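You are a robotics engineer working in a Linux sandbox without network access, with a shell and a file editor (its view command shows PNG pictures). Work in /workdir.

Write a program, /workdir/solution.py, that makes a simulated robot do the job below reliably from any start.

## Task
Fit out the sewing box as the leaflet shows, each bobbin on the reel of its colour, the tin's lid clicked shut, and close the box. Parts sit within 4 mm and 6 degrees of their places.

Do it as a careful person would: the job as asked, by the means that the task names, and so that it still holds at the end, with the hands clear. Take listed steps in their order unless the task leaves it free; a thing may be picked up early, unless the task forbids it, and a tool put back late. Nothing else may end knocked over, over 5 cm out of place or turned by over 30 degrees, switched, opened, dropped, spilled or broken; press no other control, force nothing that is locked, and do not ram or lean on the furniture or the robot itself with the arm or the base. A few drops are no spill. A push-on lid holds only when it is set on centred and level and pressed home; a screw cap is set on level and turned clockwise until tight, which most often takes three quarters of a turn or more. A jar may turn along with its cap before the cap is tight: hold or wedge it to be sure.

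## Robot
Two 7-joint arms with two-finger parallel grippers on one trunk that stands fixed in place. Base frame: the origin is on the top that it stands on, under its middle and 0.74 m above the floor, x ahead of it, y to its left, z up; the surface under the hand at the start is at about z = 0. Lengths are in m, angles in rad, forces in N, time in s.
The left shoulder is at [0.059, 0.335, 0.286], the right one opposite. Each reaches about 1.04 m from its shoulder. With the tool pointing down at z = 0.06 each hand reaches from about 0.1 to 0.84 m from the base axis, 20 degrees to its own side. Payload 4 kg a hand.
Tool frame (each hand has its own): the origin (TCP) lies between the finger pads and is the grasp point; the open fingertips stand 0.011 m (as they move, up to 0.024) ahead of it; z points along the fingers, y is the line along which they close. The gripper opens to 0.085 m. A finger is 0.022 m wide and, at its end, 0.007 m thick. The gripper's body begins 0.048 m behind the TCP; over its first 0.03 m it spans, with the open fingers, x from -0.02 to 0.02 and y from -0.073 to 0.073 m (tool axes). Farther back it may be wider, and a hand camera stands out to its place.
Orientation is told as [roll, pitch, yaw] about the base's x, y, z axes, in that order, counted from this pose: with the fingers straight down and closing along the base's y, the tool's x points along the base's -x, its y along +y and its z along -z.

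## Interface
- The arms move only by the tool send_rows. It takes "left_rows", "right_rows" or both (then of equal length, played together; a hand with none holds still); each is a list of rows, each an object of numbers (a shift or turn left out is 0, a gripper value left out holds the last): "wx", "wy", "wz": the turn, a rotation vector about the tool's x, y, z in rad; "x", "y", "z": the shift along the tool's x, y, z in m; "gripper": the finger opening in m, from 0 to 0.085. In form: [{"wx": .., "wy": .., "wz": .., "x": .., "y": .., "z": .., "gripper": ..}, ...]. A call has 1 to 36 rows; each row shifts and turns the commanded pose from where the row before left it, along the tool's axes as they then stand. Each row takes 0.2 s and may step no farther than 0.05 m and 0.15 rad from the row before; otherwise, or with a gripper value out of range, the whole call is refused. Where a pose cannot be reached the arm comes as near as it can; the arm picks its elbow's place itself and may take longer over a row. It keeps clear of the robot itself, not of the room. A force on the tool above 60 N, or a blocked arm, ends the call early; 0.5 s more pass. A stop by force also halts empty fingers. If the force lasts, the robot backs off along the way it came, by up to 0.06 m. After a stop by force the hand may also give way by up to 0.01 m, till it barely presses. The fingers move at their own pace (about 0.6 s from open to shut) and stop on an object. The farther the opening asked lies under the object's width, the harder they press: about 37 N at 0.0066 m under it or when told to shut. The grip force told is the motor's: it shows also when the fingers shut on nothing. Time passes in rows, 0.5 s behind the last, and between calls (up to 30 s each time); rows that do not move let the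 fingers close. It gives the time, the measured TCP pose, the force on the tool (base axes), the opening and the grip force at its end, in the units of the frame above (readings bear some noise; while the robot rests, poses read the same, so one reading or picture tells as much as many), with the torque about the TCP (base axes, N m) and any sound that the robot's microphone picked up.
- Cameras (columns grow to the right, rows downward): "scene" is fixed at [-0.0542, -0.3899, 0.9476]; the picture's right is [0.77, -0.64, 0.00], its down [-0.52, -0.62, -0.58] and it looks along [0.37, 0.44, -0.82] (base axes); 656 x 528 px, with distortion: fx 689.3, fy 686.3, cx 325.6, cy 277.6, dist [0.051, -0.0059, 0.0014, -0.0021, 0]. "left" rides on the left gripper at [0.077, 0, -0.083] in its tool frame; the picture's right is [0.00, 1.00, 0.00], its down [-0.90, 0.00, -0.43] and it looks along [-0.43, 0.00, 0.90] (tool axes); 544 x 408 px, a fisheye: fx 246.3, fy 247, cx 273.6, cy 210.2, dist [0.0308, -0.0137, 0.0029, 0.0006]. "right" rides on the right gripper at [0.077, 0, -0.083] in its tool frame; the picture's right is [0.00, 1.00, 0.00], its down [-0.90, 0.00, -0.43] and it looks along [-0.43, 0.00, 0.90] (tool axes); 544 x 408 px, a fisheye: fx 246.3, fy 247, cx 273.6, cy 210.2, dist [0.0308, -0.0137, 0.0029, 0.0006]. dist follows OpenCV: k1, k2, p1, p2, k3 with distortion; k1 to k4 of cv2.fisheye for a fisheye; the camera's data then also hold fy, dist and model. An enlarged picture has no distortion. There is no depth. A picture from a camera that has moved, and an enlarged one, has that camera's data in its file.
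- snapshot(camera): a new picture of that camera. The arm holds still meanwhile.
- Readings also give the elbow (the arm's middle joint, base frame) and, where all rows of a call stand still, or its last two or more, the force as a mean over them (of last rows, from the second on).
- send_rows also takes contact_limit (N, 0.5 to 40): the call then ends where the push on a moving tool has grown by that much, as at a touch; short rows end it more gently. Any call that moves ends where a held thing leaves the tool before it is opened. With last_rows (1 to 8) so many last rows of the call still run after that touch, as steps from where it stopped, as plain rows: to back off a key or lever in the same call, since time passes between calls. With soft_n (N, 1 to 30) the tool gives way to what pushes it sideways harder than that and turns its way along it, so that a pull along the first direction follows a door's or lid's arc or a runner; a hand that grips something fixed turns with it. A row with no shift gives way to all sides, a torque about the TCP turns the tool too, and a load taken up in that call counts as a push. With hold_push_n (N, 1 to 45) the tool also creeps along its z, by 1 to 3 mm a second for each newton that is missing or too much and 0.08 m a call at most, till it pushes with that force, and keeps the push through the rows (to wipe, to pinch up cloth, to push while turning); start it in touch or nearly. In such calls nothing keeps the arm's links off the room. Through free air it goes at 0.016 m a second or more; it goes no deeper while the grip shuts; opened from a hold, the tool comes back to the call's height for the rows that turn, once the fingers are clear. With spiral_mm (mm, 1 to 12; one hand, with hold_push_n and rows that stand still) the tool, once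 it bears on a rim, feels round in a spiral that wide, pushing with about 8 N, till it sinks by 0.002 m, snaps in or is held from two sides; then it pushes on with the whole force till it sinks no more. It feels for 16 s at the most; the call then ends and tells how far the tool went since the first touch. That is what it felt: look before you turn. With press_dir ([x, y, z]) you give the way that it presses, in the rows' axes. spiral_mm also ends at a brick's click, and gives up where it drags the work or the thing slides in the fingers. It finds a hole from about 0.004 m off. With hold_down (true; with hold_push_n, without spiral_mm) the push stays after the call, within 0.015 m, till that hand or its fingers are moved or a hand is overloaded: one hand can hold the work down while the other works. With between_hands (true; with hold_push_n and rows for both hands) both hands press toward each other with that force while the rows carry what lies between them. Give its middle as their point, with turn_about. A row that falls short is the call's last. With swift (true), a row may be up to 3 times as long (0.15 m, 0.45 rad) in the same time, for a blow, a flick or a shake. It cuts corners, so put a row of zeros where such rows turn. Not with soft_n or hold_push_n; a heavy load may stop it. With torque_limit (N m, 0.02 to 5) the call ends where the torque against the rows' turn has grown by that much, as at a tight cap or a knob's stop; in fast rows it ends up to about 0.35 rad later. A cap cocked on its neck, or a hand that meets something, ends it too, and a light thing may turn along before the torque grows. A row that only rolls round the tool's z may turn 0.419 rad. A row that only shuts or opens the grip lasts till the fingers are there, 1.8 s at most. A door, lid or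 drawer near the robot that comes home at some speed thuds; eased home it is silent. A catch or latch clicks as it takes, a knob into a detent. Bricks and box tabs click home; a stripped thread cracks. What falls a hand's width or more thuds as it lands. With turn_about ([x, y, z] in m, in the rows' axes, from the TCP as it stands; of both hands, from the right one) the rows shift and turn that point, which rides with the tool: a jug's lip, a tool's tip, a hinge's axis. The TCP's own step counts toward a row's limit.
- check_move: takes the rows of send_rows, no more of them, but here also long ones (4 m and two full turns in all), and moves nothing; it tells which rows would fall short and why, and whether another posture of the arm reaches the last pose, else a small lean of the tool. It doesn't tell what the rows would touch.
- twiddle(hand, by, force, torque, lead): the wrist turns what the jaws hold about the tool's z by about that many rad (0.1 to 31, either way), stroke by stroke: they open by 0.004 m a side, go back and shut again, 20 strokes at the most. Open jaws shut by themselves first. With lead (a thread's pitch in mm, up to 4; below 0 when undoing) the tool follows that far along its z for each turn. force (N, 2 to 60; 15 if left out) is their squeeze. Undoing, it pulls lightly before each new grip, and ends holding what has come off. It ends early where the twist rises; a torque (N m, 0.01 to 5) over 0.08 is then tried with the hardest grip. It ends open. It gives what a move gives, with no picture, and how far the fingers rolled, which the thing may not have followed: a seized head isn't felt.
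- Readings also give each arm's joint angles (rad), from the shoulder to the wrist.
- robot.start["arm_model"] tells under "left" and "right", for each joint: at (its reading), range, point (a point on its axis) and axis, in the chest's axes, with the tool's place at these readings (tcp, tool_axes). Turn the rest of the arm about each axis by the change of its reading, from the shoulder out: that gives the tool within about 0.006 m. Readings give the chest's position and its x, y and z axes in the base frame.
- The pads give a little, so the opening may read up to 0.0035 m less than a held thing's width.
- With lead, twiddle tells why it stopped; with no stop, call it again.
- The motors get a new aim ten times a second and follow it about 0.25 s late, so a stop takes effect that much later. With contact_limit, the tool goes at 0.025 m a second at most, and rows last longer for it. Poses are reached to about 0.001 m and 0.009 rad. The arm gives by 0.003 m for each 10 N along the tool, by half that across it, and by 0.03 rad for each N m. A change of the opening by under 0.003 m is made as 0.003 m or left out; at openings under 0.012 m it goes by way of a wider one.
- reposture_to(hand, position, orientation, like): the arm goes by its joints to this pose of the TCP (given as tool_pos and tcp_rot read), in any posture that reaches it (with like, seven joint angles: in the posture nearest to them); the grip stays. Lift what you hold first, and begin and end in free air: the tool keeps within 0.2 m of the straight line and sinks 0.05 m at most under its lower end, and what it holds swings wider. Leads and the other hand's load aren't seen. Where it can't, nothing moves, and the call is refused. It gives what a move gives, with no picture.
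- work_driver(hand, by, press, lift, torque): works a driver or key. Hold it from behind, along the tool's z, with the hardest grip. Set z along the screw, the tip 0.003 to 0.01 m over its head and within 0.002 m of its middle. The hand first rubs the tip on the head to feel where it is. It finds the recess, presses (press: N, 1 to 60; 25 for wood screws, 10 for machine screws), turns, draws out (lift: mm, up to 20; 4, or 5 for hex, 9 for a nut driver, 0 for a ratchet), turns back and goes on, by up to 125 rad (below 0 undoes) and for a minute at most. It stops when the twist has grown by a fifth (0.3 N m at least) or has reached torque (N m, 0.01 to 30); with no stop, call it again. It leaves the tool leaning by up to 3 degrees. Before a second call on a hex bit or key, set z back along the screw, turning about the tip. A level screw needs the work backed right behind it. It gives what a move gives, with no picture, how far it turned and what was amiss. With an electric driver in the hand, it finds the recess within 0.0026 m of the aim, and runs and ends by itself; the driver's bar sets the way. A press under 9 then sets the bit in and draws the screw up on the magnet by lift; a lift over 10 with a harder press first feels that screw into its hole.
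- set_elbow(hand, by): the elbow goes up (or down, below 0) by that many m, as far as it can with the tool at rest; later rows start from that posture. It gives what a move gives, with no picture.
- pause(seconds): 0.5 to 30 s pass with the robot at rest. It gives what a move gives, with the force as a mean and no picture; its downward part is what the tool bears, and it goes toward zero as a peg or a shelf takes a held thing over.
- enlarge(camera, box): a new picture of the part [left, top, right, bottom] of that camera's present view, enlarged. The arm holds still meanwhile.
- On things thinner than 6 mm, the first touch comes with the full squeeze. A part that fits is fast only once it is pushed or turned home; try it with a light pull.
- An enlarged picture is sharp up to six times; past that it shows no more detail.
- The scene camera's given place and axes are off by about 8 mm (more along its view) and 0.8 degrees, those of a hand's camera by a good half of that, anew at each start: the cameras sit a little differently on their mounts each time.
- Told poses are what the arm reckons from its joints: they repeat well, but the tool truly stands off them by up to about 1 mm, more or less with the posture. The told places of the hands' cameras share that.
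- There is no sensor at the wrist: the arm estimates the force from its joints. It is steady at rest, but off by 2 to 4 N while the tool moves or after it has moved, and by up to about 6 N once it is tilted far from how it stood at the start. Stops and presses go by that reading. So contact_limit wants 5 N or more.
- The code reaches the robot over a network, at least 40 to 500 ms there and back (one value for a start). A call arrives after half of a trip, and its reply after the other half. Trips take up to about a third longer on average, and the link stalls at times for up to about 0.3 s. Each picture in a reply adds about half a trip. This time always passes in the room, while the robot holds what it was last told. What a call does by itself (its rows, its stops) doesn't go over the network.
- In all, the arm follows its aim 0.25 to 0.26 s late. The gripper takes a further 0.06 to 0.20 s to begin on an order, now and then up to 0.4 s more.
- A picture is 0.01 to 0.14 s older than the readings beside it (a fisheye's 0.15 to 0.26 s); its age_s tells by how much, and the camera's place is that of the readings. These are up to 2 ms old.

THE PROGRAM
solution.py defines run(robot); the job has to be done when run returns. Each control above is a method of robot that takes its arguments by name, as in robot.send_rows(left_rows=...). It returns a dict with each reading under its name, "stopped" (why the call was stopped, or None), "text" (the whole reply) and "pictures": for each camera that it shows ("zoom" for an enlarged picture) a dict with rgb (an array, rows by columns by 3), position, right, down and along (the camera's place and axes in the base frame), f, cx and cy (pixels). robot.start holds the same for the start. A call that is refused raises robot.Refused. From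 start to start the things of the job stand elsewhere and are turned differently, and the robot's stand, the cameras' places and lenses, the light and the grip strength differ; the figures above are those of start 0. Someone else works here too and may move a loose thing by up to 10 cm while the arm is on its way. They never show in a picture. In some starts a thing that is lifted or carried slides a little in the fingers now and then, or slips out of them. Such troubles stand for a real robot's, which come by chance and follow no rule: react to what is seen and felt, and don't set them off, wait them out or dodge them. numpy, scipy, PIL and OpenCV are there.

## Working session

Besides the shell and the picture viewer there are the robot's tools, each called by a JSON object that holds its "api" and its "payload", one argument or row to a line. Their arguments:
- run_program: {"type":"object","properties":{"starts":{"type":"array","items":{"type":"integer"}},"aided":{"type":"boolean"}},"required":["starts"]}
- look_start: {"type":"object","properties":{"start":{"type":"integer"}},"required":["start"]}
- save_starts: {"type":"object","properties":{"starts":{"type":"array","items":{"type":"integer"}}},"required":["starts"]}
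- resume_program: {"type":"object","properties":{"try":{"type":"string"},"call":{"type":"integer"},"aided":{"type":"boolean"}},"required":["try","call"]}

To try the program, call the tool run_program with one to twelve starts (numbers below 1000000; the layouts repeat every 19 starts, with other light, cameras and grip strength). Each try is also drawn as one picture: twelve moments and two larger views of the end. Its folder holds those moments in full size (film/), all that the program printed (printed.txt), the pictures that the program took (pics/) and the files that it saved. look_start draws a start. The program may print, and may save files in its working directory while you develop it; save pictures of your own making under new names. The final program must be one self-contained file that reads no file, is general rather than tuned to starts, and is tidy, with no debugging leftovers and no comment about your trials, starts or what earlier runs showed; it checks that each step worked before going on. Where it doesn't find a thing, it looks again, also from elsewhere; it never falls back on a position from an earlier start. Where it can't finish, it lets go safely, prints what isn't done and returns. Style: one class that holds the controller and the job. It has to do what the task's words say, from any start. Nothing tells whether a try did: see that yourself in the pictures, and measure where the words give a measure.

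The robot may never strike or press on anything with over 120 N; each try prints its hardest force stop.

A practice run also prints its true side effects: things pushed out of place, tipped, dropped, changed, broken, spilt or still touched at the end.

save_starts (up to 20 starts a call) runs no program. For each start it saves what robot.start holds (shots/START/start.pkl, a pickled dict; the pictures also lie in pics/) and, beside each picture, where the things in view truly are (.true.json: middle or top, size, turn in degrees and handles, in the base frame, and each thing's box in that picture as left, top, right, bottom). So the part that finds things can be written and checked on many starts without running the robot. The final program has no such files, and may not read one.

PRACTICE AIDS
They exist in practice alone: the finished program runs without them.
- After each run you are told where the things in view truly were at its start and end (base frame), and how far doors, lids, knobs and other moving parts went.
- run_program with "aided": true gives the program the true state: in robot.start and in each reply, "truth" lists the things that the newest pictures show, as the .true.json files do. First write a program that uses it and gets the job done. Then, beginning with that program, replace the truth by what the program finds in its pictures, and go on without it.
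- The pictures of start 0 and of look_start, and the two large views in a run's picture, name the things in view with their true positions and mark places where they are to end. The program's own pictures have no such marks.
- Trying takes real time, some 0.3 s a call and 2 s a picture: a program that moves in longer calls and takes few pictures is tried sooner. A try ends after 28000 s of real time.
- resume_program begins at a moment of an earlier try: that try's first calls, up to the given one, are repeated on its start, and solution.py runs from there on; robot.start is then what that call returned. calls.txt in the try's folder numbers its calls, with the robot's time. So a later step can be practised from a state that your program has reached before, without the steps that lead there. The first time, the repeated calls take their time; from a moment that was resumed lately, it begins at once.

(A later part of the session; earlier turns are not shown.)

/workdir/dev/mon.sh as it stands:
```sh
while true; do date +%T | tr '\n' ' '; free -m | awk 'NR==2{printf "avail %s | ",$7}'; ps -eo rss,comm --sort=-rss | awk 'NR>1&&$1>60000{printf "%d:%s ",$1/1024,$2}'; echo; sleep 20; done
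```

View /tmp/c1.png

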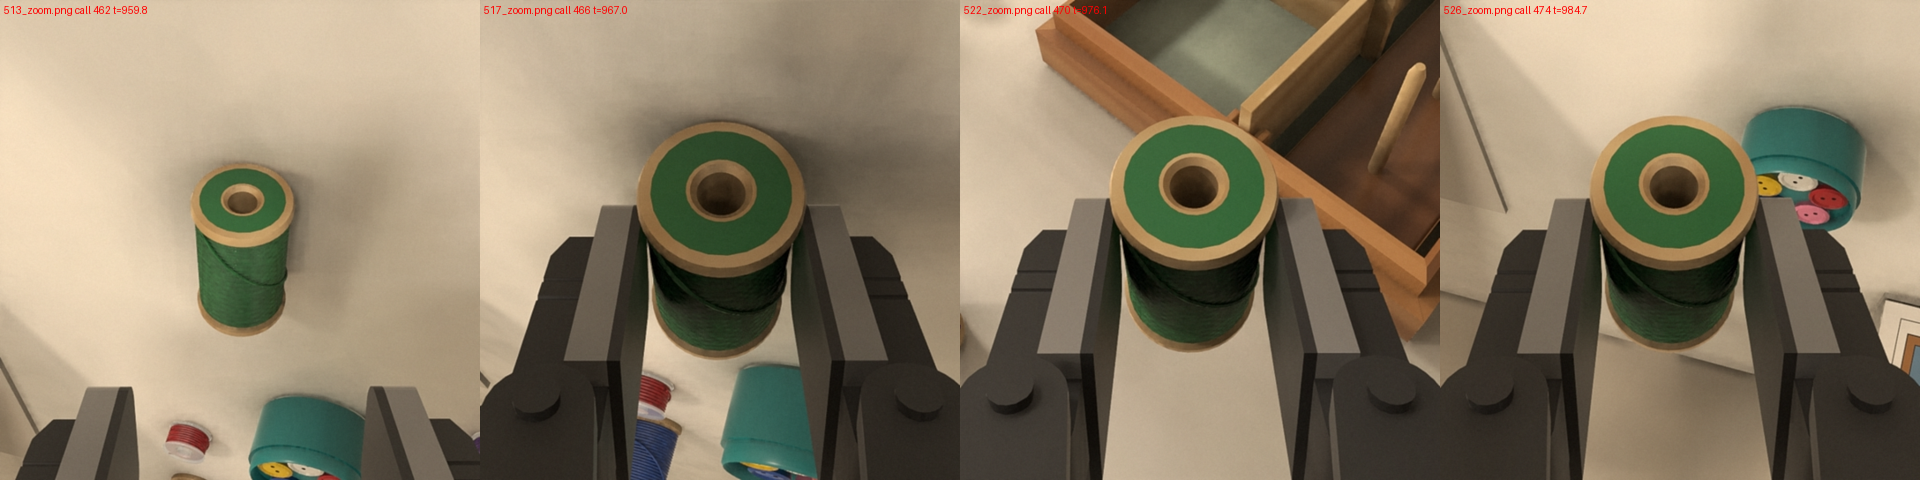

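View /tmp/c2.png

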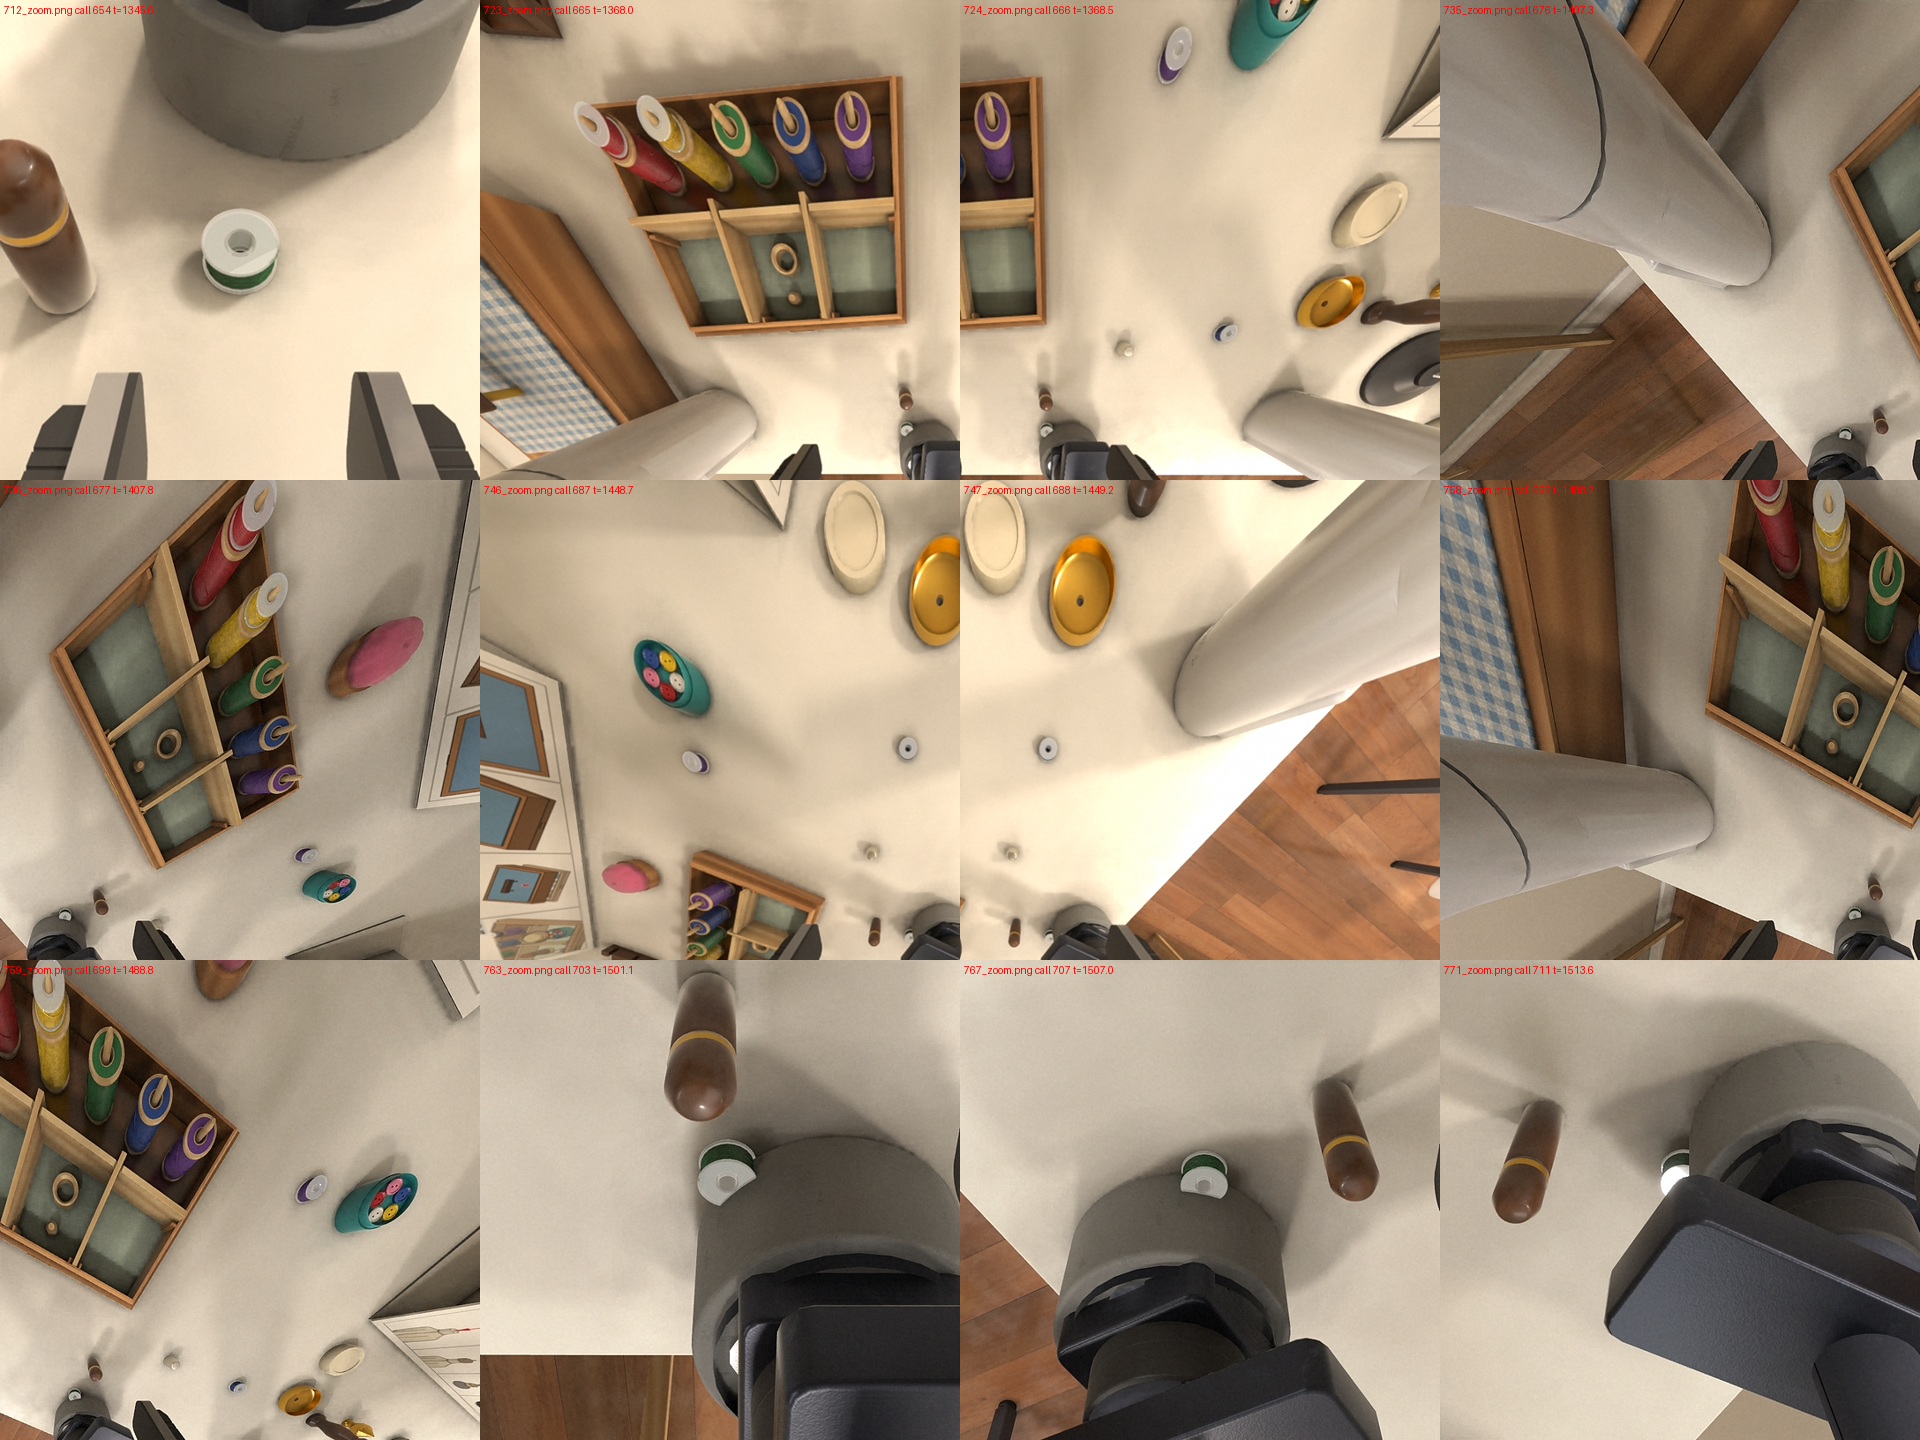

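View /tmp/a.png

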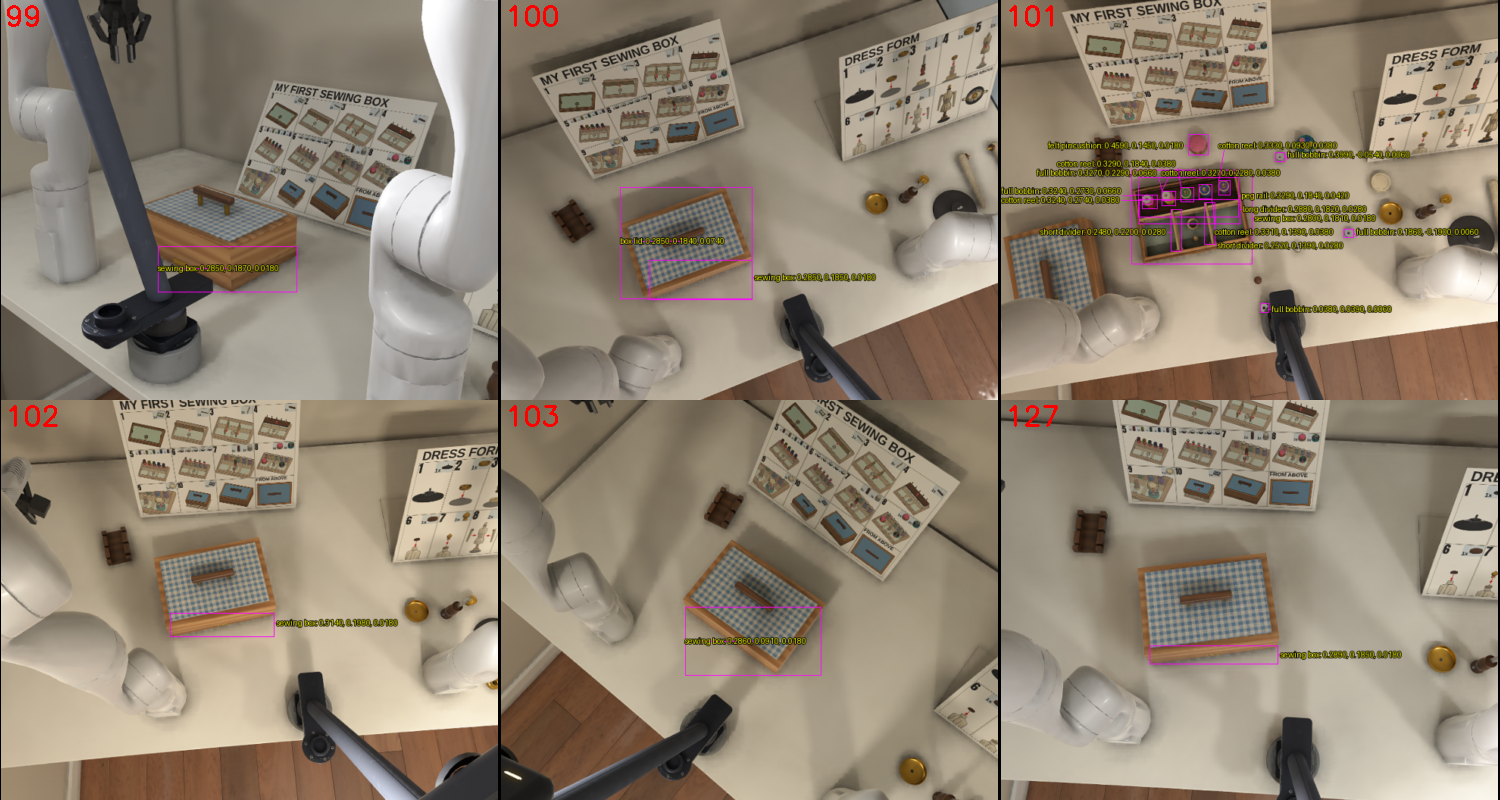

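View /tmp/b.png

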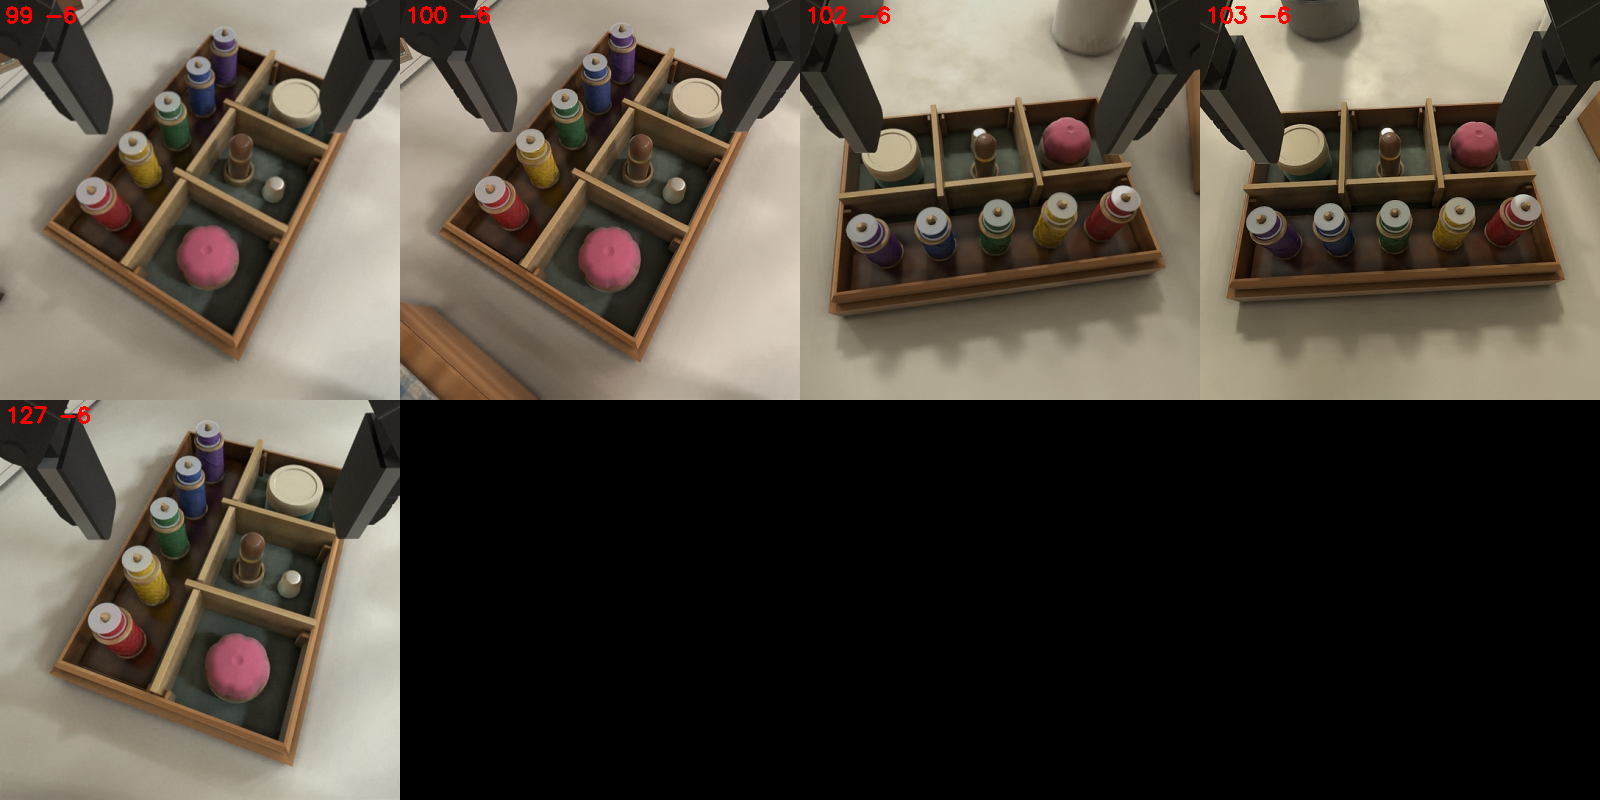

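```bash
cd /workdir; pkill -f mon.sh; cmp solution.py runs/042_start127/solution.py && cmp solution.py runs/041_start93/solution.py && echo "same file as tested"; grep -nE "dbg|open\(|pickle|truth|imwrite|np\.load|np\.save" solution.py; grep -nE "^(import|from|class) " solution.py; cat runs/04[12]_*/printed.txt | sed 's/At [0-9]* s: //' | grep -oE "slipped out|between the fingers|was stopped|job is done|Not in place" | sort | uniq -c; grep -l "slipped out" runs/04[12]_*/printed.txt | wc -l
```

```text
same file as tested
7:from copy import copy
8:from itertools import combinations, islice, product
9:from types import SimpleNamespace as Record
11:import cv2
12:import numpy as np
13:from numpy.linalg import inv, norm
14:from scipy import ndimage
15:from scipy.spatial import ConvexHull, cKDTree
16:from scipy.spatial.transform import Rotation
411:class SewingBox:
      1 Not in place
      6 between the fingers
     11 job is done
      8 slipped out
      1 was stopped
4
```

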